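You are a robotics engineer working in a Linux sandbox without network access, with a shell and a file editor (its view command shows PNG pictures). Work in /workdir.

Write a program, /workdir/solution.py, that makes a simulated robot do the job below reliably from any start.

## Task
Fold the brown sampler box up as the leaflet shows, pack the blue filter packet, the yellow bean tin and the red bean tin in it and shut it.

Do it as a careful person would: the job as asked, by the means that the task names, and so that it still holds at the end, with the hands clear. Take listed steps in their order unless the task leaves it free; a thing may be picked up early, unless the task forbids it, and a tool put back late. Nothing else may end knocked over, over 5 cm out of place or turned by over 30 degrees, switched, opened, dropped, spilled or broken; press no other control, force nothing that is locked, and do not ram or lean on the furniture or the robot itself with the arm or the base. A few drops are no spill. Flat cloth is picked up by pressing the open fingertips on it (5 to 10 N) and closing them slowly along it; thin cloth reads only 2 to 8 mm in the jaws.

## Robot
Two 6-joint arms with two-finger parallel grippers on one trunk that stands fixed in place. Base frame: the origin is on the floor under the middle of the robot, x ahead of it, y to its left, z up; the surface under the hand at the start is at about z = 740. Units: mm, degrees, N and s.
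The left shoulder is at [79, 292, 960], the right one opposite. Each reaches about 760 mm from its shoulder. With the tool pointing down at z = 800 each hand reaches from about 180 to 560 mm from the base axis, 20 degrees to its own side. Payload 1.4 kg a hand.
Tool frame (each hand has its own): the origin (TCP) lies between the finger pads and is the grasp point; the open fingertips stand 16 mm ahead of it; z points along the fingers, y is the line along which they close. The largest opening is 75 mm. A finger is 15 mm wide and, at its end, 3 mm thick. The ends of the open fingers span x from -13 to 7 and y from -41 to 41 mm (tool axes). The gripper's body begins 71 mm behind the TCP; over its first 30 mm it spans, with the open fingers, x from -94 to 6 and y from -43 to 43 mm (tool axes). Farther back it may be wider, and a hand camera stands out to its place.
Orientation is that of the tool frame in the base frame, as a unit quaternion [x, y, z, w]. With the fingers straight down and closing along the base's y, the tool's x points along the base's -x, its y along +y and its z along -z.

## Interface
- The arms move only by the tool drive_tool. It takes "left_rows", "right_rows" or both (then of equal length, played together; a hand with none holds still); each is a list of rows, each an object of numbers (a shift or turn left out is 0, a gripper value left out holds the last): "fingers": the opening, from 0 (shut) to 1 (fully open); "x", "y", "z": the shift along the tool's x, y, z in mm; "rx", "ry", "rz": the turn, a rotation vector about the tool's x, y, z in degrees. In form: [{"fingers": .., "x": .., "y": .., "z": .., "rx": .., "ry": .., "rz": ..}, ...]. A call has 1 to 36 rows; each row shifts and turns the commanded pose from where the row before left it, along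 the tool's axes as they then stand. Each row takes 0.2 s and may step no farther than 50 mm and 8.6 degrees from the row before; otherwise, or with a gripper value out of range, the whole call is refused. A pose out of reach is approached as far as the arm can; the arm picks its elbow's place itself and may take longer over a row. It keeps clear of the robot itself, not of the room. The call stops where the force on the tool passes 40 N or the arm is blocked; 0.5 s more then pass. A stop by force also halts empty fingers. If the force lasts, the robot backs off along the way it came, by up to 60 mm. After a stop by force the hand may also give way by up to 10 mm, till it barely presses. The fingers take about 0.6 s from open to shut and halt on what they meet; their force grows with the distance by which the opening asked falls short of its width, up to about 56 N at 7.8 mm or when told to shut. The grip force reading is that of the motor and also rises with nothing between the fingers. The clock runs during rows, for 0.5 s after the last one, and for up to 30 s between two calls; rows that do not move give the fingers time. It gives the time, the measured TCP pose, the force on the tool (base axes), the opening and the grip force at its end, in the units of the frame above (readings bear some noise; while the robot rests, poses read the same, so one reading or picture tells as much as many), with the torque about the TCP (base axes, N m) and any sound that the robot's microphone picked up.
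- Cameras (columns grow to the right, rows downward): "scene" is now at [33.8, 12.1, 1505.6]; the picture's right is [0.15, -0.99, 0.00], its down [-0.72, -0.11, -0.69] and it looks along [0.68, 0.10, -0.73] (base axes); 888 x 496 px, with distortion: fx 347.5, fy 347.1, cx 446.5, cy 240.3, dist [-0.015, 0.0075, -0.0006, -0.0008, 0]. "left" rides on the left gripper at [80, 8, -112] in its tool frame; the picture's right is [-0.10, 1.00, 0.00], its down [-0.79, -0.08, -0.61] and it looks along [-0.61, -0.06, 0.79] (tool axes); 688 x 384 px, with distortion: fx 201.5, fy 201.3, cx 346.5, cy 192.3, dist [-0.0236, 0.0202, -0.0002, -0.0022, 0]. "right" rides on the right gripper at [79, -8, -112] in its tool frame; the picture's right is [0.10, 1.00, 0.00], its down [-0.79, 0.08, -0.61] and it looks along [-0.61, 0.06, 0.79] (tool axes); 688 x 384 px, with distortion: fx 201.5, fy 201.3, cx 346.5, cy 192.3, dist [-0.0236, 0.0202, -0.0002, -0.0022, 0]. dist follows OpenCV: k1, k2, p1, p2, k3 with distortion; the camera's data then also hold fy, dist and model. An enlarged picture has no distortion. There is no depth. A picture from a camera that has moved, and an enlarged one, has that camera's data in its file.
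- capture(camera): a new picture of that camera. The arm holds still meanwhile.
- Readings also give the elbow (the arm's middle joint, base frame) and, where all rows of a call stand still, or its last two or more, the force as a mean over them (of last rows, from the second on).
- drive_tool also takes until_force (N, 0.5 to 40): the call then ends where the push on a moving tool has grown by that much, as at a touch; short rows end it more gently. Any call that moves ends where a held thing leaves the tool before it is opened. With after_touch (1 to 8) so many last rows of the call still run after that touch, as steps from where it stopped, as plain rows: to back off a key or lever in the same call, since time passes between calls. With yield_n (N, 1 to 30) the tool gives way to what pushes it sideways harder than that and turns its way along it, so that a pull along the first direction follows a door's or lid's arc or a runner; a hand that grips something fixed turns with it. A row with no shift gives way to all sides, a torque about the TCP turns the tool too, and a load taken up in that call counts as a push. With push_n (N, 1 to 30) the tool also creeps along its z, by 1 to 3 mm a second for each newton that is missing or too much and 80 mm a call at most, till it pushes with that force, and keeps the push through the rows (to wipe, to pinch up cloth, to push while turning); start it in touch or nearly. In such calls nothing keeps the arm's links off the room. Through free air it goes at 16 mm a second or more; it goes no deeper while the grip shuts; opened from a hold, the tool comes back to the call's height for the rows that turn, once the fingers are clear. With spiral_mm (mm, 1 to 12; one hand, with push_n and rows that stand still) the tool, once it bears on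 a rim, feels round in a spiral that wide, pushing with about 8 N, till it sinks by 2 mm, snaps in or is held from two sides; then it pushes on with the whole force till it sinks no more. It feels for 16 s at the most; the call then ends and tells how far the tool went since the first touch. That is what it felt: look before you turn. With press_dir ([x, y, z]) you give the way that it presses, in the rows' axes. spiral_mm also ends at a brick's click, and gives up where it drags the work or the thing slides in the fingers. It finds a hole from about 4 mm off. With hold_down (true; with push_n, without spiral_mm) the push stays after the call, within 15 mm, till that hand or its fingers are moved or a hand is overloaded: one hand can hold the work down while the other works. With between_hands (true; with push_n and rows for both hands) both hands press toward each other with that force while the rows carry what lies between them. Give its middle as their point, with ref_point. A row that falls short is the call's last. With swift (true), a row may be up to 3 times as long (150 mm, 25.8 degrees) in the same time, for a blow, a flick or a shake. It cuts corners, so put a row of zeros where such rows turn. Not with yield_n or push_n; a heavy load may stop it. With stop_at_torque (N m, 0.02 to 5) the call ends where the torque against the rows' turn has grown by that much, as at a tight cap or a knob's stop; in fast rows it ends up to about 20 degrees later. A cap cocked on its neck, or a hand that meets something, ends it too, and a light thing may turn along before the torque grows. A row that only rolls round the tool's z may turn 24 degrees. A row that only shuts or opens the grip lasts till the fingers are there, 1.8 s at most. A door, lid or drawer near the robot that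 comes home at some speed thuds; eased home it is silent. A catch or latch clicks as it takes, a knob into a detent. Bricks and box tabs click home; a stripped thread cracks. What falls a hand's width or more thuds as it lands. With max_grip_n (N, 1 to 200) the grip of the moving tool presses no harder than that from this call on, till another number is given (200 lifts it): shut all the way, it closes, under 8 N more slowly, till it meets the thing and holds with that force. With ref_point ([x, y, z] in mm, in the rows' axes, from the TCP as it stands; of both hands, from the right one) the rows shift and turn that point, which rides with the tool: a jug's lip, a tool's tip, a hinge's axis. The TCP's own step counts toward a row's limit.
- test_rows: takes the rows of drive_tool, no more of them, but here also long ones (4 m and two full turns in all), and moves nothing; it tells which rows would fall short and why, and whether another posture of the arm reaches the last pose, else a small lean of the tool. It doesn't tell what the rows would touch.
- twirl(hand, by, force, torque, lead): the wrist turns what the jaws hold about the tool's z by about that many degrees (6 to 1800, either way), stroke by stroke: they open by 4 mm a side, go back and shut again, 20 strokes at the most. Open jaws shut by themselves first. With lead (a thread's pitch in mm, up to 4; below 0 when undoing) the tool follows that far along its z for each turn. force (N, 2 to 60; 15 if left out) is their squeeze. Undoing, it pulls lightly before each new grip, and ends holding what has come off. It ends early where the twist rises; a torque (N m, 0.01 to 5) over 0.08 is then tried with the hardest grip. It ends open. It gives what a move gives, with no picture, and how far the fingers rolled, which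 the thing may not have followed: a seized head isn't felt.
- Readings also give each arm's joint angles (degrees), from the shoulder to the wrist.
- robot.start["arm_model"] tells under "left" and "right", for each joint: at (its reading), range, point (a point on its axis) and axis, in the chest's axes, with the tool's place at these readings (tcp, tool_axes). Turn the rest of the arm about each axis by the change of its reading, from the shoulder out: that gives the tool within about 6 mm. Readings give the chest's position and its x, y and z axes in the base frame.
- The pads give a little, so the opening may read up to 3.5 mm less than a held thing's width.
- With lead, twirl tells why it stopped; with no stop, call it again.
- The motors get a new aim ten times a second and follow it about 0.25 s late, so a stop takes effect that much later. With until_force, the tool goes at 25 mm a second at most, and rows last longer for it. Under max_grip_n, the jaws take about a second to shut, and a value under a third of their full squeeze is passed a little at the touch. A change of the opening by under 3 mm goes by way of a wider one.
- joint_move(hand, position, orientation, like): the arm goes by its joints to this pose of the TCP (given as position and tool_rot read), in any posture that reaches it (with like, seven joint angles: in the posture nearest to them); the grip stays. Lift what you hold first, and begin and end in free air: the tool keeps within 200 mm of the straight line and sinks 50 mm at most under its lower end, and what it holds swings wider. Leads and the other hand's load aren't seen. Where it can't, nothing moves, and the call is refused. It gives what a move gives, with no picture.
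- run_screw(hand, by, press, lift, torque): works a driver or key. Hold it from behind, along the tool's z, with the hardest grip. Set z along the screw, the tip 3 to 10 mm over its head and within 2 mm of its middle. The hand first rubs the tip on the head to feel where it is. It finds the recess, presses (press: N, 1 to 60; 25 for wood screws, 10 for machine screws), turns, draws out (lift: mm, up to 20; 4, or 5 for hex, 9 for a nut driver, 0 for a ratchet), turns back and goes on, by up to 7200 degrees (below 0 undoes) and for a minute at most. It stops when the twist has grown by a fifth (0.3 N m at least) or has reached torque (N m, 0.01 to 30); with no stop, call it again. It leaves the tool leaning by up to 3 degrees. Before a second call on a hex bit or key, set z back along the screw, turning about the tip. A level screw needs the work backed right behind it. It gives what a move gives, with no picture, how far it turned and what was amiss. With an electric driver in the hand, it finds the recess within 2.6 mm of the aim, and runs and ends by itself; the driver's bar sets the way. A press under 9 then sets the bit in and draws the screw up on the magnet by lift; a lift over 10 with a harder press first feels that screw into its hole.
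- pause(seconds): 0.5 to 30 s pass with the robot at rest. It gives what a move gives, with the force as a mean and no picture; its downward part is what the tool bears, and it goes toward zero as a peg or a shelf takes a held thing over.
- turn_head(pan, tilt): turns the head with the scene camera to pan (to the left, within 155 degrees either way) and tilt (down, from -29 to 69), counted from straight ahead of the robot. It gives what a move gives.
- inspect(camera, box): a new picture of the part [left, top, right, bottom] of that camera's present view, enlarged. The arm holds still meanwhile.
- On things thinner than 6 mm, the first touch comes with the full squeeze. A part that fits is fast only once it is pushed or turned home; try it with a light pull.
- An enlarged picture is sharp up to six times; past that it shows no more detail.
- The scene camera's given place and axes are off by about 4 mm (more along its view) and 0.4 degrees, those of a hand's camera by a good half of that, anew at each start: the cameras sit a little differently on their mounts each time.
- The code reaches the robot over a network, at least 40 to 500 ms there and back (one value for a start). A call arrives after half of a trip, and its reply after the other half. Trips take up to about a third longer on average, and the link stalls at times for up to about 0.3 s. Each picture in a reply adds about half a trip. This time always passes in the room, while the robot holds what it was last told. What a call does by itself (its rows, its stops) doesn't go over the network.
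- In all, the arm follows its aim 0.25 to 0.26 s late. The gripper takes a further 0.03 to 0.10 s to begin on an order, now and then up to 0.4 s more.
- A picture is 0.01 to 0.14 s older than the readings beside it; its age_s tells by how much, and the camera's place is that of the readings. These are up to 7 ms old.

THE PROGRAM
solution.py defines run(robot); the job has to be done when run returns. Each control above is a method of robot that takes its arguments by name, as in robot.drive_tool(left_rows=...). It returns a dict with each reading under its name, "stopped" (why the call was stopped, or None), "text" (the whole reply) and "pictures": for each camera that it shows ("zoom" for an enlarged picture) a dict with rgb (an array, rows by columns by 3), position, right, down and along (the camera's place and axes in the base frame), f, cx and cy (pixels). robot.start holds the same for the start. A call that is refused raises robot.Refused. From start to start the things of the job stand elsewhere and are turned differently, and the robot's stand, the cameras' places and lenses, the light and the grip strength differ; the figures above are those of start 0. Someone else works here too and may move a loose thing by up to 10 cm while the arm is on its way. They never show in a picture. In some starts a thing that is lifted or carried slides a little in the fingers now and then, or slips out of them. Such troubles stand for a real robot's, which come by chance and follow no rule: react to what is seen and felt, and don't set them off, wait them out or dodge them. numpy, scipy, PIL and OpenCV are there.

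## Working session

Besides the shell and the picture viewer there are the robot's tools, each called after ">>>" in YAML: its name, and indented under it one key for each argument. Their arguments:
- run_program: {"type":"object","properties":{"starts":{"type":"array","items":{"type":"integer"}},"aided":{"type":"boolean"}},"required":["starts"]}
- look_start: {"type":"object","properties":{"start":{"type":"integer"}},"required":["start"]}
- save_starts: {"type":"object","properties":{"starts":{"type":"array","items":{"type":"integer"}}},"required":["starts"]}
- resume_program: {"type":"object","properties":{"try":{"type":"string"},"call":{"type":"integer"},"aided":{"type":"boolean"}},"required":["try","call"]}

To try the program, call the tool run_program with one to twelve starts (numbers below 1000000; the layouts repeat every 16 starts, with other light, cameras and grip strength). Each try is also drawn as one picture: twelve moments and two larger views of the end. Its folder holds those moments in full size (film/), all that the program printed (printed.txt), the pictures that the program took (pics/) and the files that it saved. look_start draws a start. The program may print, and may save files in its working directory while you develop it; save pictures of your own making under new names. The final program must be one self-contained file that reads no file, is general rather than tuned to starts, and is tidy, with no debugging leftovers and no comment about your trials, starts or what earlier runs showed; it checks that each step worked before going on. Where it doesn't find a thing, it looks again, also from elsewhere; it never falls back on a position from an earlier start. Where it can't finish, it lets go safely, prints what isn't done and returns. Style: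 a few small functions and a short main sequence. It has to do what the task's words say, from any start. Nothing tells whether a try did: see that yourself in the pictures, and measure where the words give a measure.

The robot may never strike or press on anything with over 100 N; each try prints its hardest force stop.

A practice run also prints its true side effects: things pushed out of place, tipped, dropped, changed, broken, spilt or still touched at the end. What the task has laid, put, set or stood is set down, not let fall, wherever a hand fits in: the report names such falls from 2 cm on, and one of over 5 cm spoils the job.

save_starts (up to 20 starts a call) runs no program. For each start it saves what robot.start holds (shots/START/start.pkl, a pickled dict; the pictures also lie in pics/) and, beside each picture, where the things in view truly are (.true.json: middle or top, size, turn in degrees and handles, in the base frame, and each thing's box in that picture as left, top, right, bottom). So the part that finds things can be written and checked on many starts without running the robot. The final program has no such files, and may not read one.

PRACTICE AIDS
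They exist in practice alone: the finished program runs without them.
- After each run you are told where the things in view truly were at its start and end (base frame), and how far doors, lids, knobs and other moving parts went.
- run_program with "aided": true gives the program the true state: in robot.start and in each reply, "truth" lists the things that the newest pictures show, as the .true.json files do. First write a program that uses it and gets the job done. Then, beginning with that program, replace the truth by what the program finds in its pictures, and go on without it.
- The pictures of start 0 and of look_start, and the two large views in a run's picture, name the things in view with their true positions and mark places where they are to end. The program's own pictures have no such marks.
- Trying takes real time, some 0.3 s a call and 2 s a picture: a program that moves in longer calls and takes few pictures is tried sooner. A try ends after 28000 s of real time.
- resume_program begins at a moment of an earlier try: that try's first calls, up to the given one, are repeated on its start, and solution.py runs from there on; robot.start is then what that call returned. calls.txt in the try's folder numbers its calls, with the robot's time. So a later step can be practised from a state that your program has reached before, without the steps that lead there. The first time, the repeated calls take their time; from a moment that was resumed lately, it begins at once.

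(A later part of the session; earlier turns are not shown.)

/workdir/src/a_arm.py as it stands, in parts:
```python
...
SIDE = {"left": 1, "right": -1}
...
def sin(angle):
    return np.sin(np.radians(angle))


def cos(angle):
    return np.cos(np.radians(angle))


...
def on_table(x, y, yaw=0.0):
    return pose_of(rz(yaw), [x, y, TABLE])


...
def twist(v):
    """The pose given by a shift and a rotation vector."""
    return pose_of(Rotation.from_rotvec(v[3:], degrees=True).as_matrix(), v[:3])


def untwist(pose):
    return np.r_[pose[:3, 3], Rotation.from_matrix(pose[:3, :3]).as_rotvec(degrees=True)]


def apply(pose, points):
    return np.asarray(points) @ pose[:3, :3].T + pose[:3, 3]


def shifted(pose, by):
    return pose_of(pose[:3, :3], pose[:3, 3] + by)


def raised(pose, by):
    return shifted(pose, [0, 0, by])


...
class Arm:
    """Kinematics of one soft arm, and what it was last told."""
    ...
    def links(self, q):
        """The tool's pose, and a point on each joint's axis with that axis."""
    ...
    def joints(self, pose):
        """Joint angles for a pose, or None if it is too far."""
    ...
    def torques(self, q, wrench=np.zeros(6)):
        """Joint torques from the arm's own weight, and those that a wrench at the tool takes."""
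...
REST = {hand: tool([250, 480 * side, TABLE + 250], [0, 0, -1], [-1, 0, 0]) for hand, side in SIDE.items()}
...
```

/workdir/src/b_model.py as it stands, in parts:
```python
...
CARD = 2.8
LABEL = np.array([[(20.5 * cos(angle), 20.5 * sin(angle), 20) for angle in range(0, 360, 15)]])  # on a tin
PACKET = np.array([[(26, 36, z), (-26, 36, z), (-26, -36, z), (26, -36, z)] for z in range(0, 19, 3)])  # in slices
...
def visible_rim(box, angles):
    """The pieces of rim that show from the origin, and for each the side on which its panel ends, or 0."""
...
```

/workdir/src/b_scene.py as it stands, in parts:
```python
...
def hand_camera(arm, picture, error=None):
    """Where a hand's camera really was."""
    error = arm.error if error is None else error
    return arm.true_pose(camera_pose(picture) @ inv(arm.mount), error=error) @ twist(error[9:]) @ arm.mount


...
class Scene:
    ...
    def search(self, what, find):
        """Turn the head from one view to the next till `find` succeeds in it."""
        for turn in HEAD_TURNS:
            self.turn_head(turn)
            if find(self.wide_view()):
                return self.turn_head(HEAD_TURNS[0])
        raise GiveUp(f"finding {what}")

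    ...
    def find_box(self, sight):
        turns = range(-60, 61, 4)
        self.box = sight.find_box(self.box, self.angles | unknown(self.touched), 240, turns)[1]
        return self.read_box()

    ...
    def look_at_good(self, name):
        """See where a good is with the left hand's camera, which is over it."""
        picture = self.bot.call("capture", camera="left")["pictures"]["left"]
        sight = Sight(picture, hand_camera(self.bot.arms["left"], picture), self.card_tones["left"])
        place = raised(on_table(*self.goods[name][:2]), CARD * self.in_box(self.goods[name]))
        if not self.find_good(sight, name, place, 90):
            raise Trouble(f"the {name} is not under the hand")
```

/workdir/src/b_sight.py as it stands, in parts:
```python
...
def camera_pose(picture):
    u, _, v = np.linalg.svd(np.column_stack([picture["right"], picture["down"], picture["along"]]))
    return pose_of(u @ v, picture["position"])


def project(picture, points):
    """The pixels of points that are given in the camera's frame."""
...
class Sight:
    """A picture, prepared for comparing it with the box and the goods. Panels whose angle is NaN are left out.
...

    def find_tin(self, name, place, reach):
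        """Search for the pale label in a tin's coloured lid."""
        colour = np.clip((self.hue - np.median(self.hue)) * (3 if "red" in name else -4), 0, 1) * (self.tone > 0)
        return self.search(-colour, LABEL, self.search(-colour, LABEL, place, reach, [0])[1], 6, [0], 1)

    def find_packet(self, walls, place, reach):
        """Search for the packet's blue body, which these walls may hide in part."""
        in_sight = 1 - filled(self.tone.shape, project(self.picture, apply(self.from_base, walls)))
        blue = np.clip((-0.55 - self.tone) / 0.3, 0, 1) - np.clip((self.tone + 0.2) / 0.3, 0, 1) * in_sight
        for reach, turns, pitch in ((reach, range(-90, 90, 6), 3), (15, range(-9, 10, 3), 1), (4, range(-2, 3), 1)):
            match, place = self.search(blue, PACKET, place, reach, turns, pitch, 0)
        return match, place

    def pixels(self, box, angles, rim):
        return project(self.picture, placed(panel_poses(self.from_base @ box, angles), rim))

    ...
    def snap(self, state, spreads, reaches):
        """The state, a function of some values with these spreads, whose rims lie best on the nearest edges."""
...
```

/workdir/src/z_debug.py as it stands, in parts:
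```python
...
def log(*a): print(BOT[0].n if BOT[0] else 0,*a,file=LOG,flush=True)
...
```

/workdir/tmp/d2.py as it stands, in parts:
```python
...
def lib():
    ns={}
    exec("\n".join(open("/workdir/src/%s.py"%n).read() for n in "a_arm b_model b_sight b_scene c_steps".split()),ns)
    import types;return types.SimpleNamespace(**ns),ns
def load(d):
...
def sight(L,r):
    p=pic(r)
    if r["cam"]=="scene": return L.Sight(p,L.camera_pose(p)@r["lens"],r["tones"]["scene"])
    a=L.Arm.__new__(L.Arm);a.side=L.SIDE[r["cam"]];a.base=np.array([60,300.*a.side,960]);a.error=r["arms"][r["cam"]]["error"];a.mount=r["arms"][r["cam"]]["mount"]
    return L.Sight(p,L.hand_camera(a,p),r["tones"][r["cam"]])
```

View /workdir/tmp/a.png

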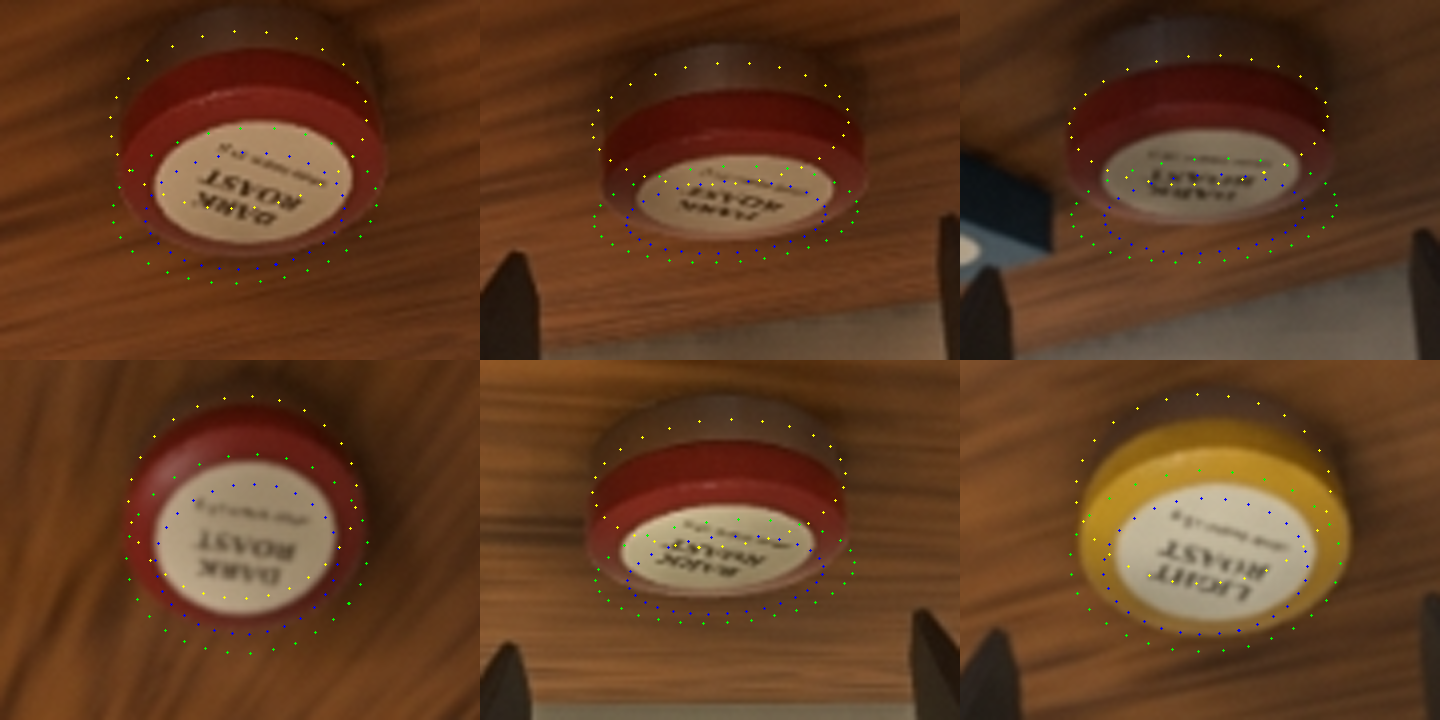

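```bash
cd /workdir; for s in 32 34 35 36 37 40 41 42 47; do echo -n "$s pinch: "; grep -E "\.pinch:18" runs/054_start$s/log.txt | sed -E 's/.* ([lr]) tip \[ *([-0-9.]+) +([-0-9.]+) +([-0-9.]+) *\].*F \[ *([-0-9]+) +([-0-9]+) +([-0-9]+)\].*/\1\4(\7)/' | awk '{printf "%s ",$0}' | cut -c1-200; echo; done; grep -E "\.pinch" runs/054_start37/log.txt | head -12 | cut -c1-130
```

```text
32 pinch: 
34 pinch: 
35 pinch: 
36 pinch: 
37 pinch: 
40 pinch: 
41 pinch: 
42 pinch: 
47 pinch: 
99    .pinch:14 r tip [-109.6   55.5    8.7] e [-0.5  0.5  0.2] 0.2 F [-1  0  1] w 74.8 g 0.1
100    .pinch:15 r tip [-109.9   55.4   -0.5] e [-0.9  0.4  1.1] 0.2 F [-1 -1  1] w 74.8 g 0.1
101    .pinch:15 r tip [-109.3   56.    -0.7] e [-0.2  1.   2.8] 0.3 F [-2  1  7] w 74.7 g 0.0
102    .pinch:15 r tip [-109.4   57.5   -1.2] e [-0.4  2.5 -0.4] 0.5 F [-5  1 19] w 74.8 g 0.0
103    .pinch:16 r tip [-106.    57.4   -1.4] e [ 3.   2.4 -0.7] 1.0 F [-3  0 19] w 66.0 g 14.6
104    .pinch:25 r tip [-96.9  56.6  12.9] e [ 3.   1.6 -4.3] 1.1 F [ 0  0 15] w 48.9 g 0.1
105    .pinch:29 r tip [-96.6  54.9  69.7] e [-0.5 -0.1 -0.9] 0.4 F [ 2  3 -1] w 75.3 g 0.0
111    .pinch:14 r tip [-108.6   56.6    9.2] e [-1.3  1.6  0.8] 0.4 F [ 1 -1  2] w 75.3 g 0.0
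112    .pinch:15 r tip [-108.7   55.9   -0.6] e [-1.4  0.9  1. ] 0.4 F [-1  0  2] w 75.3 g 0.1
113    .pinch:15 r tip [-108.2   56.6   -0.7] e [-0.9  1.6  2.8] 0.5 F [-1  0  7] w 75.2 g 0.0
114    .pinch:15 r tip [-107.7   58.9   -0.6] e [-0.4  3.9  0.1] 0.6 F [-3  2 22] w 74.5 g 0.0
115    .pinch:16 r tip [-103.9   58.6   -1.1] e [ 3.4  3.6 -0.4] 1.3 F [-2  2 18] w 64.8 g 13.0
```

```bash
cd /workdir; python3 - <<'EOF'
import re,glob,numpy as np
for d in sorted(glob.glob("runs/054_start*")):
    z={"l":[],"r":[]}
    for l in open(d+"/log.txt"):
        m=re.search(r"\.(pinch:15|press_on:5|roll_front:9) ([lr]) tip \[(.*?)\].*F \[(.*?)\]",l)
        if m:
            p=np.array(m[3].split(),float);F=np.array(m[4].split(),float)
            if 5<F[2]<12 and p[2]<20: z[m[2]].append((m[1][:3],p[2]))
    print(d[-2:],*["%s %s"%(h," ".join("%s%.1f"%x for x in v[:9])) for h,v in z.items()])
EOF
```

```text
32 l  r pin-2.4 pin-1.6 pin-3.8 pin-3.3
33 l  r 
34 l pin-2.2 pin-2.7 pin-2.6 pin-2.5 pin-2.3 pin-2.4 rol-3.0 rol-3.0 r pin-1.0 pin0.7 pin0.2
35 l pin-3.0 pin-3.0 pin-3.0 rol-5.3 r pin1.1 pin0.9 pin1.2 pin-1.5 pin0.7 pin0.4 pin1.3 pin0.7 pin-1.7
36 l pin-2.4 pin-2.4 pin-2.5 pin-2.3 pin-2.1 rol-3.8 r pin-1.5 pin-1.1 pin-1.0 pin-1.6 pin-2.1 pin-2.5 pin-2.3 pin-2.3 pin-3.2
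37 l pin-3.6 pin-3.0 pin-4.0 pin-3.7 rol-3.8 r pin-0.7 pin-0.7 pin-2.3 pin-2.9 pin-1.7 pin-1.7 pin-2.5 pin-2.2 pin-1.5
38 l  r 
40 l pin-2.7 pin-3.1 pin-3.1 rol-1.4 rol-1.7 r pin-1.3 pin-1.6 pin-1.8 pin-2.1 pin-1.6 pin-2.8 pin-5.2 pin-2.8
41 l pin-0.3 pin-0.3 pin-0.8 pin-0.7 rol1.9 r pin0.7 pin1.4 pin-2.3 pin-4.3 pin-1.6 pin-0.7 pin6.2 pin-2.9 pin-4.9
42 l pin-1.6 pin-1.3 pin-1.8 pin-1.5 pin-1.4 pin-1.4 rol-0.1 rol0.3 rol0.3 r pin0.8 pin0.8 pin1.7 pin1.3 pin1.1 pin-0.4 pin1.1 pin0.5 pin-0.0
43 l  r 
47 l pin-3.2 pin-2.9 pin-3.3 pin-2.8 pin-3.2 pin-2.3 rol-4.4 r pin-1.8 pin-2.1 pin-2.8 pin-2.2 pin-2.3 pin-2.7 pin-4.4
```

```bash
cd /workdir; python3 - <<'EOF'
import re,glob,numpy as np
for run in ("052","053","054"):
  Z={}
  for d in sorted(glob.glob("runs/%s_start*"%run)):
    z={}
    for l in open(d+"/log.txt"):
        m=re.search(r"\.(pinch|press_on|roll_front):\d+ ([lr]) tip \[(.*?)\].*F \[(.*?)\] w ([\d.]+)",l)
        if m:
            p=np.array(m[3].split(),float);F=np.array(m[4].split(),float)
            if 5<F[2]<12 and p[2]<10 and (float(m[5])>73 or m[1]!="pinch"): z.setdefault(m[1]+m[2],[]).append(p[2])
    for k,v in z.items(): Z.setdefault(k,[]).append(np.median(v))
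  for k,v in sorted(Z.items()): print(run,k,"%.1f +- %.1f"%(np.mean(v),np.std(v)),np.round(v,1))
EOF
sed -n 1,96p src/b_truth.py | grep -n -i -E "calib|learn|def " | head -30
```

```text
052 pinchr -0.5 +- 1.9 [-2.3 -1.5 -0.6 -1.2 -2.  -0.8  5.1 -0.6  0.7 -1.4 -0.5 -1.5]
052 roll_frontl -2.6 +- 1.9 [-1.8 -5.  -1.7 -2.4 -1.4 -2.2 -3.7 -6.4 -2.4  0.6]
053 pinchl -2.2 +- 0.9 [-2.  -2.7 -0.9 -1.9 -3.2 -1.7 -1.3 -3.6 -3.3 -1.2]
053 pinchr -1.1 +- 0.9 [-2.3 -1.4  0.3  0.2 -0.4 -1.6 -0.6 -1.5 -0.1 -1.7 -1.9 -1.9]
053 press_onl 4.8 +- 0.6 [4.2 4.6 5.2 4.9 5.2 6.3 4.5 4.  4.6 5. ]
053 press_onr 4.1 +- 0.6 [3.3 3.9 5.6 4.6 3.8 3.9 3.4 4.1 3.9 4.1]
053 roll_frontl -2.8 +- 1.8 [-3.2 -5.2 -1.8 -1.6 -1.2  0.1 -5.1 -4.9 -1.8]
054 pinchl -2.5 +- 1.0 [-2.4 -3.  -2.4 -3.6 -3.1 -0.5 -1.4 -3. ]
054 pinchr -1.3 +- 1.3 [-2.8  0.2  0.6 -2.1 -1.7 -2.  -2.   0.8 -2.3]
054 press_onl 3.5 +- 0.8 [4.3 3.8 3.9 3.6 1.6 3.1 4.4 3.8 3.2]
054 press_onr 4.0 +- 1.0 [5.2 5.7 2.8 3.5 3.5 3.7 5.1 2.9]
054 roll_frontl -2.5 +- 2.3 [-3.  -5.3 -3.8 -3.8 -1.5  1.9  0.3 -4.4]
9:def camera_pose(pic):
16:def true_state(truth,angles):
31:    def __init__(s,bot):
41:        for h in SIDE: s.calibrate(h);bot.go(**{h:rest[h]},step=40)
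42:    def bend(s,name): return s.angles[name]+(s.angles["wall top"] if name=="inner wall" else 0)
43:    def take(s,truth):
49:            def res(x):
55:    def shoot(s,cam,zoom=False,tag=""):
65:    def look(s,*names):
69:    def unmoved(s):
71:    def glance(s,*names,who=1):
75:    def look_again(s):
77:    def find_goods(s): s.take(s.shoot("scene",tag="goods"));log("  GOODS",s.goods)
78:    def look_at_good(s,name): s.take(s.shoot("left",tag=name));log("  GOOD",name,s.goods[name])
79:    def floor_under(s,name): return CARD*(abs(apply(inv(s.box),[*s.goods[name][:2],TABLE])[:2]).max()<90)
80:    def calibrate(s,hand):
93:            def res(x):
```

```bash
cd /workdir; sed -n 80,96p src/b_truth.py | cut -c1-220; cat > tmp/v_tin2.py <<'EOF'
import sys;sys.path.insert(0,"tmp")
from d2 import *
L,ns=lib()
ims=[]
for d in ("35","40"):
    rec=load("runs/054_start"+d)
    err=[r for r in rec if "look_at_good" in r["who"]][0]
    rs=[r for r in rec if r["cam"]=="left" and "learn_arm" in r["who"]]
    for r in [rs[2],err]:
        r["arms"]=err["arms"];r["tones"]=err["tones"];s=sight(L,r);K=2
        im=cv2.resize(s.picture["rgb"][...,::-1],None,fx=K,fy=K,interpolation=cv2.INTER_CUBIC)
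        for t in rec[1]["truth"]+r["truth"]:
            if "tin" in t["name"] and "centre" in t:
                c=np.array(t["centre"][:2])+r["off"][:2]
                p=L.project(s.picture,L.apply(s.from_base,[[c[0]+20.5*np.cos(a),c[1]+20.5*np.sin(a),760] for a in np.linspace(0,6.28,20)]))
                for q in (p+.5)*K: cv2.circle(im,tuple(q.astype(int)),1,(255,0,0),-1)
        for q in s.pixels(r["box"],L.FLAT,L.visible_rim(s.from_base@r["box"],L.FLAT)[0]).mean(1): cv2.circle(im,tuple(((q+.5)*K).astype(int)),1,(0,255,0),-1)
        ims.append(im)
cv2.imwrite("tmp/a.png",np.vstack([np.hstack(ims[:2]),np.hstack(ims[2:])])[::1,::1])
im=cv2.imread("tmp/a.png");cv2.imwrite("tmp/a.png",cv2.resize(im,None,fx=.72,fy=.72,interpolation=cv2.INTER_AREA))
EOF
python3 tmp/v_tin2.py
```

```text
    def calibrate(s,hand):
        bot=s.bot;arm=bot.arms[hand];rng=np.random.default_rng(1);views=[];c=(s.box[:3,3]+s.home[:3,3])/2
        for _ in range(600):
            p=c+[rng.uniform(-130,30),rng.uniform(-100,100)+(70 if hand=="left" else -50),rng.uniform(70,170)]
            d=p-arm.base;R=rz(np.degrees(np.arctan2(d[1],d[0])))@ry(rng.uniform(-40,10))@rx(rng.uniform(-45,45))@ry(180)@rz(rng.uniform(-100,100))
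            T=pose_of(R,p)
            if arm.room(T)<10 or max(apply(T,WRIST)[0],apply(T,CAMERA)[0])>s.far-110 or apart(T,arm.sent)[1]>110: continue
            bot.go(**{hand:aim(T,width=0 if len(views)%4 else 75)},step=40)
            if MOCK: break
            s.take(s.shoot(hand,tag="cal"));pic=s.pic;read=camera_pose(pic)@inv(arm.mount)
            C,k,e,cov=fit_outline(pic,inv(arm.true_pose(read)@twist(arm.error[9:])@arm.mount)@s.box)
            if k<80: log("  few",k);continue
            views.append((read,s.box@inv(C)@inv(arm.mount)))
            def res(x):
                return np.r_[np.ravel([untwist(inv(seen)@arm.true_pose(r,error=x)@twist(x[9:]))*[1,1,1,5,5,5]/.8 for r,seen in views]),x/np.r_[1,1.5,1.5,3,2,2,15,15,15,2.3,2.3,2.3,.25,.25,.25]]
            if len(views) in (1,3,12): arm.error=least_squares(res,arm.error,loss="soft_l1",f_scale=2,max_nfev=8).x
            if len(views)==12: log("CAL",hand,arm.error,np.sqrt((res(arm.error)[:-15].reshape(-1,6)**2).mean(0))*.8);break
```

View /workdir/tmp/a.png

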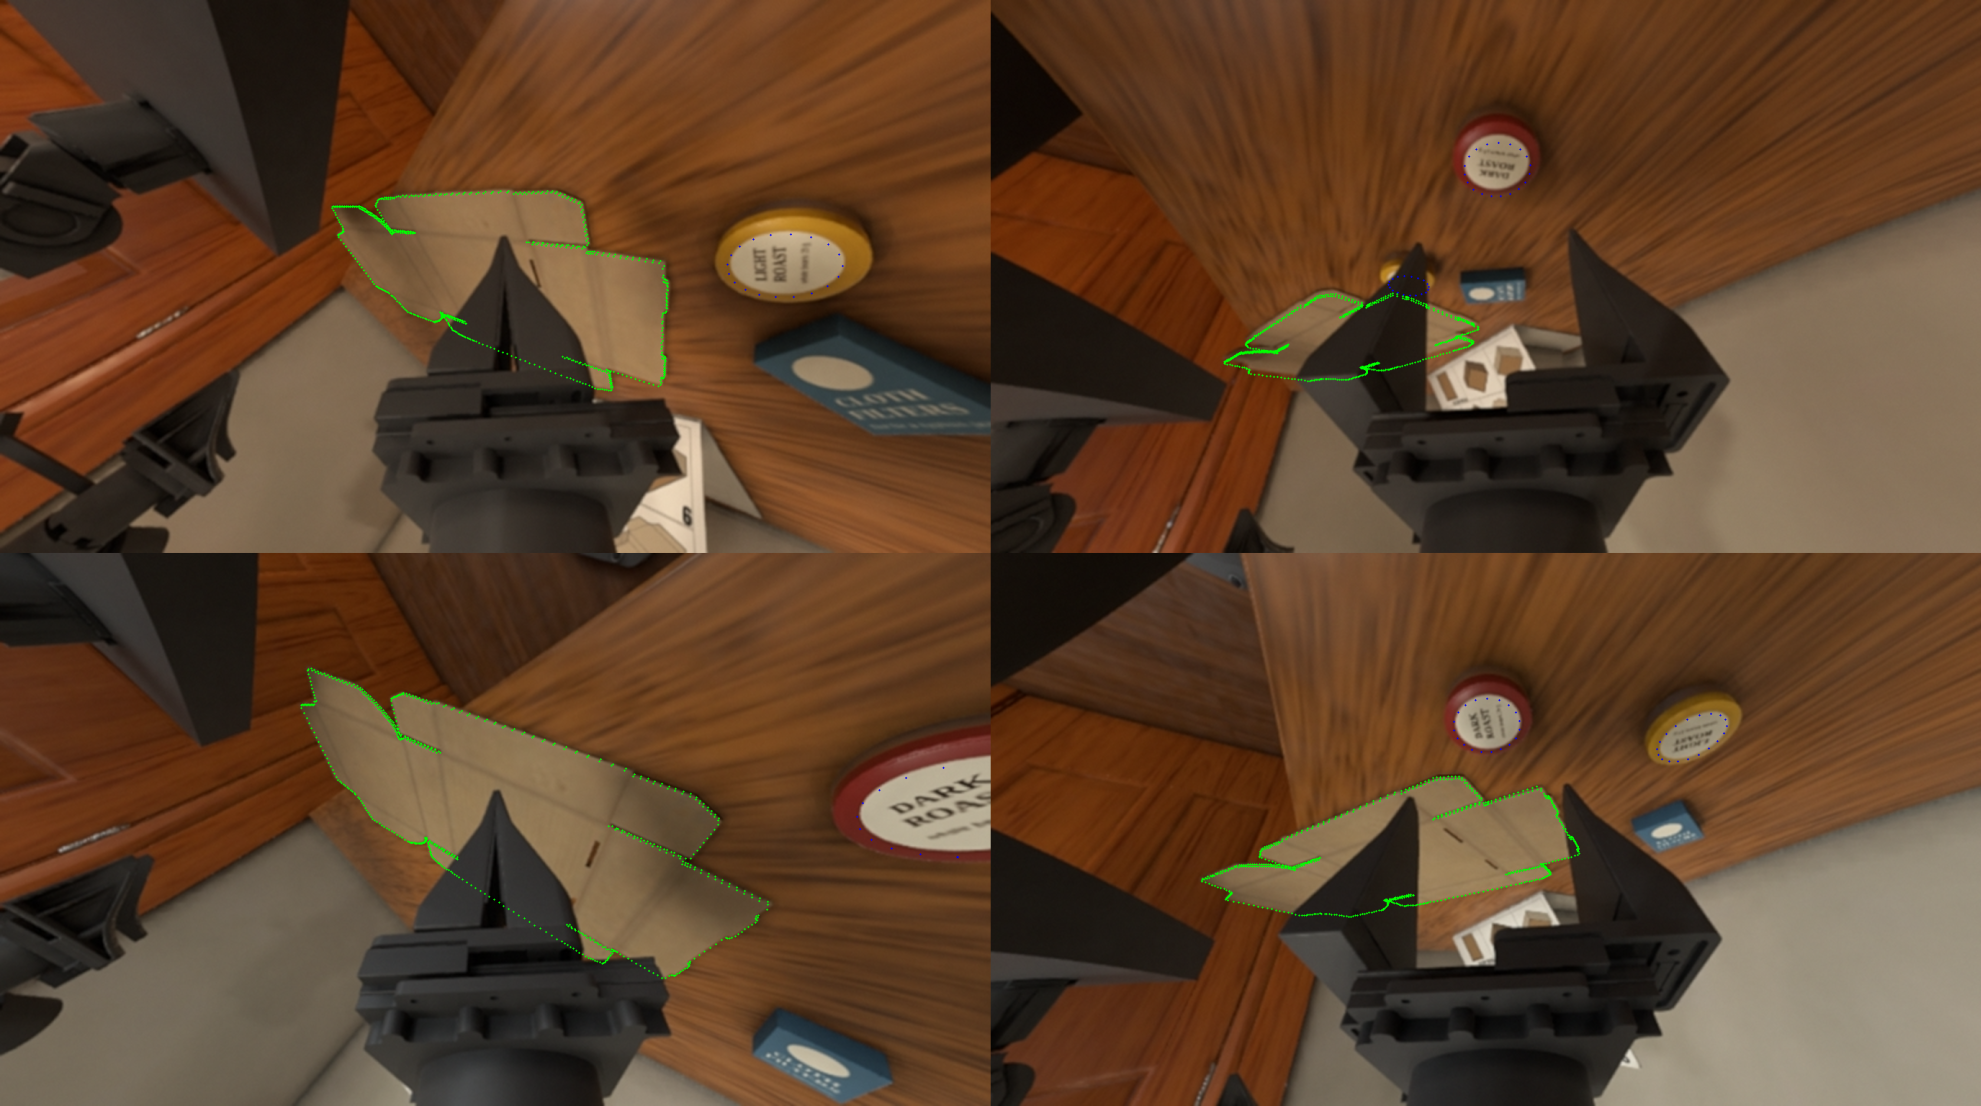

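```bash
cd /workdir; cat > tmp/ev_hyst.py <<'EOF'
import sys;sys.path.insert(0,"tmp")
from d2 import *
from multiprocessing import Pool
L,ns=lib()
inv=np.linalg.inv
np.set_printoptions(precision=2,suppress=True,linewidth=200)
def one(d):
    rec=load(d);err=[r for r in rec if "look_at_good" in r["who"]][0];out={}
    for h in ("left","right"):
        rs=[r for r in rec if r["cam"]==h and "learn_arm" in r["who"]][:12];V=[]
        for r in rs:
            r["arms"]=err["arms"];r["tones"]=err["tones"];s=sight(L,r);box=r["box"]
            _,found=s.find_box(box,L.FLAT,6,np.arange(-4,5)/4)
            found,_=s.snap(lambda v:(found@L.twist(v),L.FLAT),[30,30,30,5,5,5],np.geomspace(4.5,2,5))
            V.append((L.camera_pose(r["pic"]),box@inv(s.from_base@found),s.support))
        out[h]=(V,err["arms"][h])
    return out
if __name__=="__main__":
    ds=sorted(glob.glob("runs/054_start*"))
    pickle.dump(dict(zip(ds,Pool(2).map(one,ds))),open("tmp/cal054.pkl","wb"))
EOF
python3 tmp/ev_hyst.py; cat > tmp/ev_hyst2.py <<'EOF'
import sys;sys.path.insert(0,"tmp")
from d2 import *
from scipy.optimize import least_squares
L,ns=lib();inv=np.linalg.inv
np.set_printoptions(precision=2,suppress=True,linewidth=200)
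D=pickle.load(open("tmp/cal054.pkl","rb"))
for mode in ("plain","hyst","sag","both"):
  R=[];H=[]
  for d,o in D.items():
    for h,(V,A) in o.items():
        a=L.Arm.__new__(L.Arm);a.side=L.SIDE[h];a.base=np.array([60,300.*a.side,960]);a.mount=A["mount"]
        reads=[c@inv(a.mount) for c,_,_ in V];qs=[a.joints(r) for r in reads];q0=a.joints(L.REST[h]);dirs=np.clip(np.diff([q0]+qs,axis=0)/3,-1,1);tq=[a.torques(q)[0] for q in qs]
        def res(x):
            out=[]
            for q,dr,t,(c,seen,sup) in zip(qs,dirs,tq,V):
                if sup<.5: continue
                T=L.shifted(a.links(q+x[:6]+L.SAG*t*(1+x[21:27])-x[15:21]*dr)[0],x[6:9])@L.twist(x[9:15])
                out.append(L.untwist(a.mount@inv(seen)@T)*[1,1,1,5,5,5]/.8)
            return np.r_[np.ravel(out),x[:15]/L.ERROR_SPREAD,x[15:21]/(.5 if mode in("hyst","both") else 1e-3),x[21:]/(.5 if mode in("sag","both") else 1e-3)]
        x=least_squares(res,np.r_[A["error"],np.zeros(12)],loss="soft_l1",f_scale=2,max_nfev=10).x
        R.append(np.median(abs(res(x)[:-27].reshape(-1,6)),axis=0)*.8*1.48/[1,1,1,5,5,5]);H.append(x[15:])
  print(mode,"res",np.mean(R,0),"\n  mean",np.mean(H,0),"\n  sd  ",np.std(H,0))
EOF
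python3 tmp/ev_hyst2.py
```

```text
plain res [0.88 0.94 0.97 0.26 0.25 0.23] 
  mean [ 0. -0.  0.  0.  0.  0.  0. -0.  0.  0.  0.  0.] 
  sd   [0. 0. 0. 0. 0. 0. 0. 0. 0. 0. 0. 0.]
hyst res [0.94 0.85 0.97 0.23 0.23 0.2 ] 
  mean [ 0.05  0.    0.03  0.05  0.08  0.   -0.   -0.    0.    0.   -0.   -0.  ] 
  sd   [0.04 0.04 0.06 0.08 0.09 0.06 0.   0.   0.   0.   0.   0.  ]
sag res [0.88 0.94 0.96 0.26 0.23 0.23] 
  mean [ 0.   -0.    0.    0.    0.    0.    0.   -0.04  0.21  0.37  0.05  0.  ] 
  sd   [0.   0.   0.   0.   0.   0.   0.   0.24 0.16 0.16 0.12 0.01]
both res [0.93 0.84 0.97 0.22 0.22 0.2 ] 
  mean [ 0.05  0.    0.03  0.04  0.08  0.   -0.   -0.09  0.18  0.33 -0.01 -0.  ] 
  sd   [0.04 0.04 0.06 0.08 0.09 0.05 0.   0.25 0.18 0.17 0.07 0.01]
```

```bash
cd /workdir; cat > tmp/ev_hyst3.py <<'EOF'
import sys;sys.path.insert(0,"tmp")
from d2 import *
from scipy.optimize import least_squares
L,ns=lib();inv=np.linalg.inv
np.set_printoptions(precision=1,suppress=True,linewidth=200)
D=pickle.load(open("tmp/cal054.pkl","rb"))
for d,o in list(D.items())[:12]:
    h="left";V,A=o[h]
    a=L.Arm.__new__(L.Arm);a.side=L.SIDE[h];a.base=np.array([60,300.*a.side,960]);a.mount=A["mount"]
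    def model(q,x,k): return L.shifted(a.links(q+x[:6]+L.SAG*a.torques(q)[0]*k)[0],x[6:9])@L.twist(x[9:15])
    qs=[a.joints(c@inv(a.mount)) for c,_,_ in V];X=[]
    Ks=[np.ones(6),np.array([1,1,1.4,2,1.5,1])]
    for k in Ks:
        X.append(least_squares(lambda x:np.r_[np.ravel([L.untwist(a.mount@inv(seen)@model(q,x,k))*[1,1,1,5,5,5]/.8 for q,(c,seen,sup) in zip(qs,V) if sup>.5]),x/L.ERROR_SPREAD],A["error"],loss="soft_l1",f_scale=2,max_nfev=10).x)
    rec=load(d);rs=[r for r in rec if "look_at_good" in r["who"] and r["n"]<95]
    for r in rs[:3]:
        s=sight(L,r);box=rec[8]["box"];found=box
        found,_=s.snap(lambda v:(found@L.twist(v),L.FLAT),[5,5,8,1.5,1.5,1.5],(6,5,3,2,2))
        seen=box@inv(s.from_base@found);q=a.joints(L.camera_pose(r["pic"])@inv(a.mount))
        if s.support>.55: print(d[-2:],r["n"],r["who"][2:4],"age",r["pic"].get("age_s"),"sup %.2f"%s.support,*[(seen[:3,3]-(model(q,x,k)@a.mount)[:3,3]) for x,k in zip(X,Ks)],q.round())
EOF
python3 tmp/ev_hyst3.py | cut -c1-170; python3 -c "
import pickle;r=pickle.load(open('/workdir/runs/054_start35/rec.pkl','rb'));print(r[5]['pic'].keys())"
```

```text
32 61 ['set_aside', '<lambda>'] age 0.034 sup 0.65 [-0.1 -1.   0.8] [-0.2 -1.   0.7] [ 20.  23. 111.  33.  71. -55.]
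32 63 ['set_aside', '<lambda>'] age 0.024 sup 0.56 [-0.9 -1.2  0.3] [-1.1 -1.1  0.2] [ 20.  28. 115.  25.  71. -55.]
32 70 ['set_aside', '<lambda>'] age 0.03 sup 0.76 [-0.   0.8 -0.8] [-0.3  0.8 -0.9] [ -1.  10. 126.  39.  67. -77.]
33 61 ['set_aside', '<lambda>'] age 0.099 sup 0.74 [-0.2 -0.7  2.3] [-0.4 -0.7  2.2] [ 25.  21. 113.  36.  68. -62.]
33 63 ['set_aside', '<lambda>'] age 0.099 sup 0.65 [-0.5 -0.4  2.8] [-0.8 -0.3  2.7] [ 24.  26. 116.  28.  68. -63.]
33 70 ['set_aside', '<lambda>'] age 0.117 sup 0.71 [4.1 2.6 1.1] [3.8 2.5 0.9] [ -2.  12. 122.  46.  66. -91.]
34 61 ['set_aside', '<lambda>'] age 0.031 sup 0.65 [0.1 1.7 1.4] [-0.   1.8  1.3] [ 42.  14. 123.  26.  73. -45.]
34 70 ['set_aside', '<lambda>'] age 0.034 sup 0.56 [20.5 -6.7 15.8] [20.1 -6.8 15.6] [  0.   5. 131.  42.  67. -89.]
36 61 ['set_aside', '<lambda>'] age 0.054 sup 0.78 [-0.6 -0.1 -0.4] [-0.8 -0.2 -0.4] [12. 33. 97. 29. 87. -6.]
36 63 ['set_aside', '<lambda>'] age 0.036 sup 0.73 [-1.7  0.2  0.2] [-1.8  0.1  0.2] [ 12.  36. 100.  21.  87.  -6.]
36 70 ['set_aside', '<lambda>'] age 0.052 sup 0.77 [-1.7  2.1  1.2] [-2.   2.   1.1] [  4.   2. 136.  21.  85. -13.]
37 61 ['set_aside', '<lambda>'] age 0.023 sup 0.66 [0.  2.8 1.9] [-0.1  2.8  1.8] [ 29.  18. 116.  32.  71. -59.]
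37 70 ['set_aside', '<lambda>'] age 0.019 sup 0.59 [-0.6  9.4 -1.1] [-0.8  9.4 -1.2] [  1.   3. 133.  43.  68. -89.]
38 61 ['set_aside', '<lambda>'] age 0.045 sup 0.80 [-1.5  0.9 -0.5] [-1.6  0.9 -0.5] [ 42.   7. 132.  27.  74. -47.]
38 63 ['set_aside', '<lambda>'] age 0.026 sup 0.70 [-1.4  1.  -0.9] [-1.6  1.1 -1. ] [ 42.  14. 136.  17.  75. -47.]
38 70 ['set_aside', '<lambda>'] age 0.028 sup 0.74 [ 0.5  1.3 -2. ] [ 0.2  1.2 -2.1] [ -1.   8. 127.  46.  69. -93.]
40 61 ['set_aside', '<lambda>'] age 0.023 sup 0.65 [-2.9 -0.9 -0.5] [-3.  -0.9 -0.6] [ 17.  22. 112.  26.  75. -40.]
40 63 ['set_aside', '<lambda>'] age 0.038 sup 0.62 [-4.  -1.5  0.3] [-4.1 -1.4  0.2] [ 16.  27. 115.  18.  75. -40.]
40 70 ['set_aside', '<lambda>'] age 0.034 sup 0.62 [-4.6  2.6 -0.4] [-4.8  2.6 -0.6] [  0.   3. 134.  29.  71. -57.]
41 61 ['set_aside', '<lambda>'] age 0.02 sup 0.63 [-0.8 -0.8 -3.9] [-0.9 -1.  -3.8] [  4.  23. 124.  59.  98. -20.]
41 70 ['set_aside', '<lambda>'] age 0.018 sup 0.60 [ 1.4  2.  -5.2] [ 1.3  1.8 -5.1] [ 15.  37.  99.  70.  99. -22.]
42 61 ['set_aside', '<lambda>'] age 0.037 sup 0.62 [5.9 3.4 0.3] [5.7 3.4 0.2] [ 41.   2. 137.  30.  71. -46.]
42 70 ['set_aside', '<lambda>'] age 0.027 sup 0.60 [ 11.  -14.1  19.9] [ 10.6 -14.1  19.7] [  4.  11. 125.  48.  68. -85.]
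47 61 ['set_aside', '<lambda>'] age 0.121 sup 0.56 [ 3.   1.9 -0.8] [ 2.8  1.9 -0.8] [ 17.  30. 100.  33.  71. -38.]
dict_keys(['position', 'right', 'down', 'along', 'f', 'cx', 'cy', 'fy', 'dist', 'model', 'age_s'])
```

```bash
cd /workdir; python3 - <<'EOF'
import re
p="src/b_sight.py";s=open(p).read()
old=s[s.index("    def find_tin("):s.index("    def find_packet(")]
new='''    def find_tin(self, name, place, reach):
        """Search for the pale label in a tin's coloured lid; from close by, its size tells how far off it is."""
        colour = np.clip((self.hue - np.median(self.hue)) * (3 if "red" in name else -4), 0, 1) * (self.tone > 0)
        _, place = self.search(-colour, LABEL, place, reach, [0])
        ray = apply(place, LABEL[0].mean(0)) - self.eye
        return max((self.search(-colour, LABEL, shifted(place, ray * rise / ray[2]), 6, [0], 1)
                    for rise in (range(-5, 5) if norm(ray) < 250 else [0])), key=lambda match: match[0])

'''
s=s.replace(old,new);open(p,"w").write(s)
p="src/b_model.py";s=open(p).read()
s=s.replace("(20.5 * cos(angle), 20.5 * sin(angle), 20)","(20 * cos(angle), 20 * sin(angle), 20)");open(p,"w").write(s)
p="src/b_scene.py";s=open(p).read()
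s=s.replace('''        sight = Sight(picture, hand_camera(self.bot.arms["left"], picture), self.card_tones["left"])
        place = raised(on_table''','''        sight = Sight(picture, raised(hand_camera(self.bot.arms["left"], picture), 3), self.card_tones["left"])
        place = raised(on_table''');open(p,"w").write(s)
EOF
cat > tmp/ev_tin.py <<'EOF'
import sys;sys.path.insert(0,"tmp")
from d2 import *
from multiprocessing import Pool
L,ns=lib()
np.set_printoptions(precision=1,suppress=True,linewidth=200)
def one(d):
    out=[]
    for r in load(d):
        if "look_at_good" in r["who"] and "file" in r:
            s=sight(L,r);s=L.Sight(s.picture,L.raised(np.linalg.inv(s.from_base),3),r["tones"]["left"])
            ts=[t for t in r["truth"] if "tin" in t["name"] and "centre" in t]
            if not ts: continue
            hand=(np.linalg.inv(s.from_base)@np.linalg.inv(r["arms"]["left"]["mount"]))[:3,3]
            t=min(ts,key=lambda t:np.linalg.norm(np.array(t["centre"][:2])-hand[:2]));c=np.array(t["centre"][:2])+r["off"][:2]
            if np.linalg.norm(c-hand[:2])>45: continue
            z0=t["centre"][2]-750
            m,p=s.find_tin(t["name"],L.raised(L.on_table(*c),z0),90);ray=p[:3,3]+[0,0,20]-s.eye;u=ray[:2]/np.hypot(*ray[:2]);e=p[:2,3]-c
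            out.append(("put" in r["who"],np.degrees(np.arctan2(-ray[2],np.hypot(*ray[:2]))),e@u,np.cross(u,e),p[2,3]-740-z0,m))
    return out
if __name__=="__main__":
    A=np.array(sum(Pool(2).map(one,sorted(glob.glob("runs/054_start*"))),[]),float)
    for put in (0,1):
      for lo,hi in ((0,25),(25,38),(38,46),(46,90)):
        B=A[(A[:,0]==put)&(A[:,1]>=lo)&(A[:,1]<hi)]
        if len(B): print(put,lo,hi,len(B),"mean",B[:,2:].mean(0),"sd",B[:,2:].std(0),"min",B[:,2:].min(0),"max",B[:,2:].max(0))
EOF
python3 tmp/ev_tin.py 2>/dev/null
```

```text
0 0 25 17 mean [ 0.4  0.6 -4.1  0.4] sd [3.1 1.9 1.1 0. ] min [-4.6 -3.8 -5.   0.4] max [ 5.1  2.7 -1.   0.5]
0 25 38 19 mean [-0.1  1.2 -3.8  0.5] sd [2.1 0.9 1.3 0. ] min [-4.4 -0.3 -5.   0.4] max [ 3.   2.6 -1.   0.6]
0 38 46 31 mean [ 0.9  0.2 -1.7  0.6] sd [1.9 1.4 1.9 0. ] min [-2.6 -4.1 -5.   0.5] max [4.3 2.1 2.  0.7]
0 46 90 29 mean [ 0.8  0.1 -1.5  0.6] sd [1.8 1.2 1.4 0. ] min [-3.5 -2.7 -5.   0.5] max [4.5 2.1 1.  0.7]
1 38 46 1 mean [ 2.   0.3 -1.   0.6] sd [0. 0. 0. 0.] min [ 2.   0.3 -1.   0.6] max [ 2.   0.3 -1.   0.6]
1 46 90 29 mean [ 0.6 -0.1 -1.   0.6] sd [2.2 1.5 1.9 0.1] min [-3.4 -3.3 -5.   0.5] max [5.4 2.5 2.  0.7]
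```

```bash
cd /workdir; sed -i 's/range(-5, 5) if norm(ray)/range(-6, 4) if norm(ray)/' src/b_sight.py; cat > tmp/seq.py <<'EOF'
import sys,re,glob
run=sys.argv[1];keys=sys.argv[2:]
for d in sorted(glob.glob("runs/%s_start*"%run),key=lambda d:int(d.split("start")[1])):
    out=[];last=""
    for l in open(d+"/log.txt"):
        m=re.search(r"\.(\w+):\d+ ",l)
        if m and m[1] in("pinch","clamp","overbend","bring_home","turn_ear","close_front","lift_lid","raise_back","press_lid"): last=m[1][0]
        if "TROUBLE" in l: last+="!"
        if " SEE " in l:
            A=dict(re.findall(r"(\w+)=(-?\d+)",l.split("|")[0]));T=dict(re.findall(r"(\w+) (-?\d+)",l.split("|")[1].split("true")[1]))
            for k in keys:
                if k in T: out.append("%s:%s%s/%s"%(last,k if len(keys)>1 else "",A.get(k,0),T[k]))
    if out: print(d[-2:]," ".join(out))
EOF
for k in fw nw fwi nwi flap; do echo "== $k (est/true)"; python3 tmp/seq.py 054 $k | cut -c1-230; done
```

```text
== fw (est/true)
34 t:86/86
35 t:88/87 t:90/89
36 t:92/92 t:92/91
37 t:87/87 t:89/89
40 t:95/94 t:84/84 t:92/92 t:92/90
41 t:92/92 t:92/91
42 p:3/3 p:17/16 p:37/29 t:86/85 t:89/89
47 t:92/92 t:91/91
== nw (est/true)
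34 p:9/9 p:22/23 p:32/33 t:87/88
35 p:2/1 p:15/15 p:26/27 t:93/94 t:91/92 t:90/91 t:89/90
36 p:5/4 p:17/18 p:24/25 t:94/95 t:90/91 t:91/92 t:88/89 t:88/89
37 p:15/15 p:27/28 t:89/90 t:88/89 t:88/89
40 t:91/91 t:91/91 t:88/89
41 t:94/94 t:91/92 t:90/91 t:88/90
42 t:88/89 t:89/89
47 p:0/0 p:14/15 p:23/24 t:92/92 t:91/92 t:88/89 t:88/89
== fwi (est/true)
35 o:92/91
36 c!:41/17 c!:43/17 c!:43/17 c!:44/17 c!:43/17 c!:43/17
37 o:38/37 o:93/92
40 o:93/93
41 o:91/91
42 p:10/9 p:34/28 o:94/94
47 c!:50/15 c!:50/15 c!:50/15 c!:50/15 c!:50/15
== nwi (est/true)
35 p!:0/0 p!:0/0 p!:0/1 p:13/14 p:26/29 c!:28/29 o:51/52 o:92/93
36 p:0/0 p:0/0 p:0/0 p:0/0 p:7/8 p:24/26 o:92/94
37 p:8/9 p:24/27 o:91/92
40 p:19/20 p:31/32 o:89/93
41 p:19/20 p:28/32 o:92/93
42 p:0/0 p:0/1 p:0/1 p:16/17 p:30/31 o:92/93
47 p:0/0 p:0/0 p:6/7 p:25/27 o:91/92
== flap (est/true)
35 p:16/19 p:32/34 o:81/81
37 p:18/20 p:30/33 o:81/79
40 p:25/21 o:80/80
41 p:15/14 p:30/32 o:79/80
42 p:11/12 p:29/31 o:84/81
```

```bash
cd /workdir; python3 summ.py 054 32 34 35 36 37 40 41 42 47 | cut -c1-900
```

```text
start32 h416 sett-y sett-b sett-r!(red bean tin is not in fin) sett-r plac ^nw10 ^nw24 nw=47 nw=87 ^fw14 ^fw45 fw=42 fw=54 fw=45!(far wall is not in fingers) fw=46!(far wall is not in fingers) fw=46!(far wall is not in fingers) fw=46!(far wall is not in fingers) GIVEUP
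start34 h392 sett-y sett-r sett-b plac ^nw9 ^nw22 ^nw32 nw=46 nw=86 ^fw15 ^fw35 fw=35 fw=86 ^I6 ^I11 ^I12 ^I14 ^I16 ^I21 ffe=89 nfe=87 F51/48/63 F52/42/57!((left hand): force on tool) F53/45/67!((left hand): force on tool) F53/44/57!((left hand): force on tool) GIVEUP
start35 h385 sett-r sett-y sett-b plac ^nw2 ^nw15 ^nw26 nw=47 nw=85 nw=95 ^fw12 ^fw43 fw=52 fw=88 ^I6 ^I13 ^I18 ^I28 ffe=89 nfe=5 nfe=88 F90/80/99 nbe=5 nbe=86 fbe=95 movi ^nwi0!((right hand): force on too) ^nwi0!((right hand): force on too) ^nwi0!((right hand): force on too) ^nwi13 ^nwi26 nwi=28!((right hand): force on too) nwi=51 nwi=92 ^fwi5 ^fwi35 fwi=92 ^flap16 ^flap32 flap=81 lift:B15/L-4/f81 rais:B41/L-2/f81 pack-b pack-y pack-r shut:B89/L92/f81
start36 h416 sett-y sett-b sett-r plac ^nw5 ^nw17 ^nw24 nw=46 nw=79 nw=94 ^fw14 ^fw34 fw=85 fw=95 ^I8 ^I13 ^I16 ^I19 ^I20 ffe=88 nfe=5 nfe=77 nfe=91 F90/87/97 nbe=83 nbe=83 fbe=92 movi ^nwi0 ^nwi0 ^nwi0 ^nwi0 ^nwi7 ^nwi24 nwi=92 ^fwi25 fwi=41!(far wing is not in fingers) fwi=43!(far wing is not in fingers) fwi=43!(far wing is not in fingers) fwi=44!(far wing is not in fingers) fwi=43!(far wing is not in fingers) fwi=43!(far wing is not in fingers) GIVEUP
start37 h385 sett-y sett-b sett-r plac ^nw15 ^nw27 nw=46 nw=88 ^fw16 ^fw35 fw=88 ^I7 ^I12 ^I18 ^I22 ffe=88 nfe=91 F90/87/98 nbe=82 nbe=84 fbe=93 movi ^nwi8 ^nwi24 nwi=91 ^fwi29 fwi=38 fwi=93 ^flap18 ^flap30 flap=81 lift:B15/L-3/f81 rais:B41/L-3/f81 pack-b pack-y pack-r shut:B89/L93/f81
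start40 h410 sett-r sett-y sett-b plac ^nw15 ^nw26 nw=48 nw=90 ^fw13 ^fw42 fw=56 fw=94 ^I8 ^I14 ^I20 ffe=-5 ffe=67 ffe=84 nfe=4 nfe=87 F51/34/32!((left hand): force on tool) F89/81/99 nbe=88 fbe=96 movi ^nwi19 ^nwi31 nwi=89 ^fwi20 ^fwi37 fwi=93 ^flap25 flap=80 lift:B16/L-1/f80 rais:B41/L-1/f80 pack-b pack-y pack-r shut:B91/L91/f80
start41 h385 sett-b sett-r sett-y plac ^nw14 ^nw24 nw=47 nw=74 nw=94 ^fw14 ^fw35 fw=52 fw=94 ^I7 ^I13 ^I18 ^I23 ffe=86 nfe=5 nfe=88 F89/88/98 nbe=5 nbe=87 fbe=96 movi ^nwi19 ^nwi28 nwi=92 ^fwi0 ^fwi8 ^fwi31 fwi=91 ^flap15 ^flap30 flap=79 lift:B13/L0/f79 rais:B40/L0/f79 pack-b pack-y pack-r shut:B90/L93/f79
start42 h363 sett-y sett-b sett-r plac ^fw3 ^fw17 ^fw37 fw=51 ^nw7 ^nw19 ^nw29 nw=51 nw=79 nw=88 fw=86 ^I6 ^I8 ^I11 ^I14 ^I16 ^I21 ffe=87 nfe=86 F51/22/31!((left hand): force on tool) F50/29/25!((left hand): force on tool) F89/87/98 nbe=84 fbe=94 movi ^nwi0 ^nwi0 ^nwi0 ^nwi16 ^nwi30 nwi=92 ^fwi10 ^fwi34 fwi=94 ^flap11 ^flap29 flap=84 lift:B16/L-4/f84 rais:B41/L-3/f84 pack-b pack-y pack-r shut:B90/L88/f84
start47 h413 sett-y sett-r sett-b plac ^nw0 ^nw14 ^nw23 nw=47 nw=91 ^fw15 ^fw38 fw=66 fw=94 ^I6 ^I9 ^I12 ^I16 ^I17 ^I20 ffe=89 nfe=4 nfe=87 F91/80/100 nbe=81 nbe=86 fbe=93 movi ^nwi0 ^nwi0 ^nwi6 ^nwi25 nwi=91 ^fwi31 fwi=43!(far wing is not in fingers) fwi=50!(far wing is not in fingers) fwi=50!(far wing is not in fingers) fwi=50!(far wing is not in fingers) fwi=50!(far wing is not in fingers) fwi=50!(far wing is not in fingers) GIVEUP
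```

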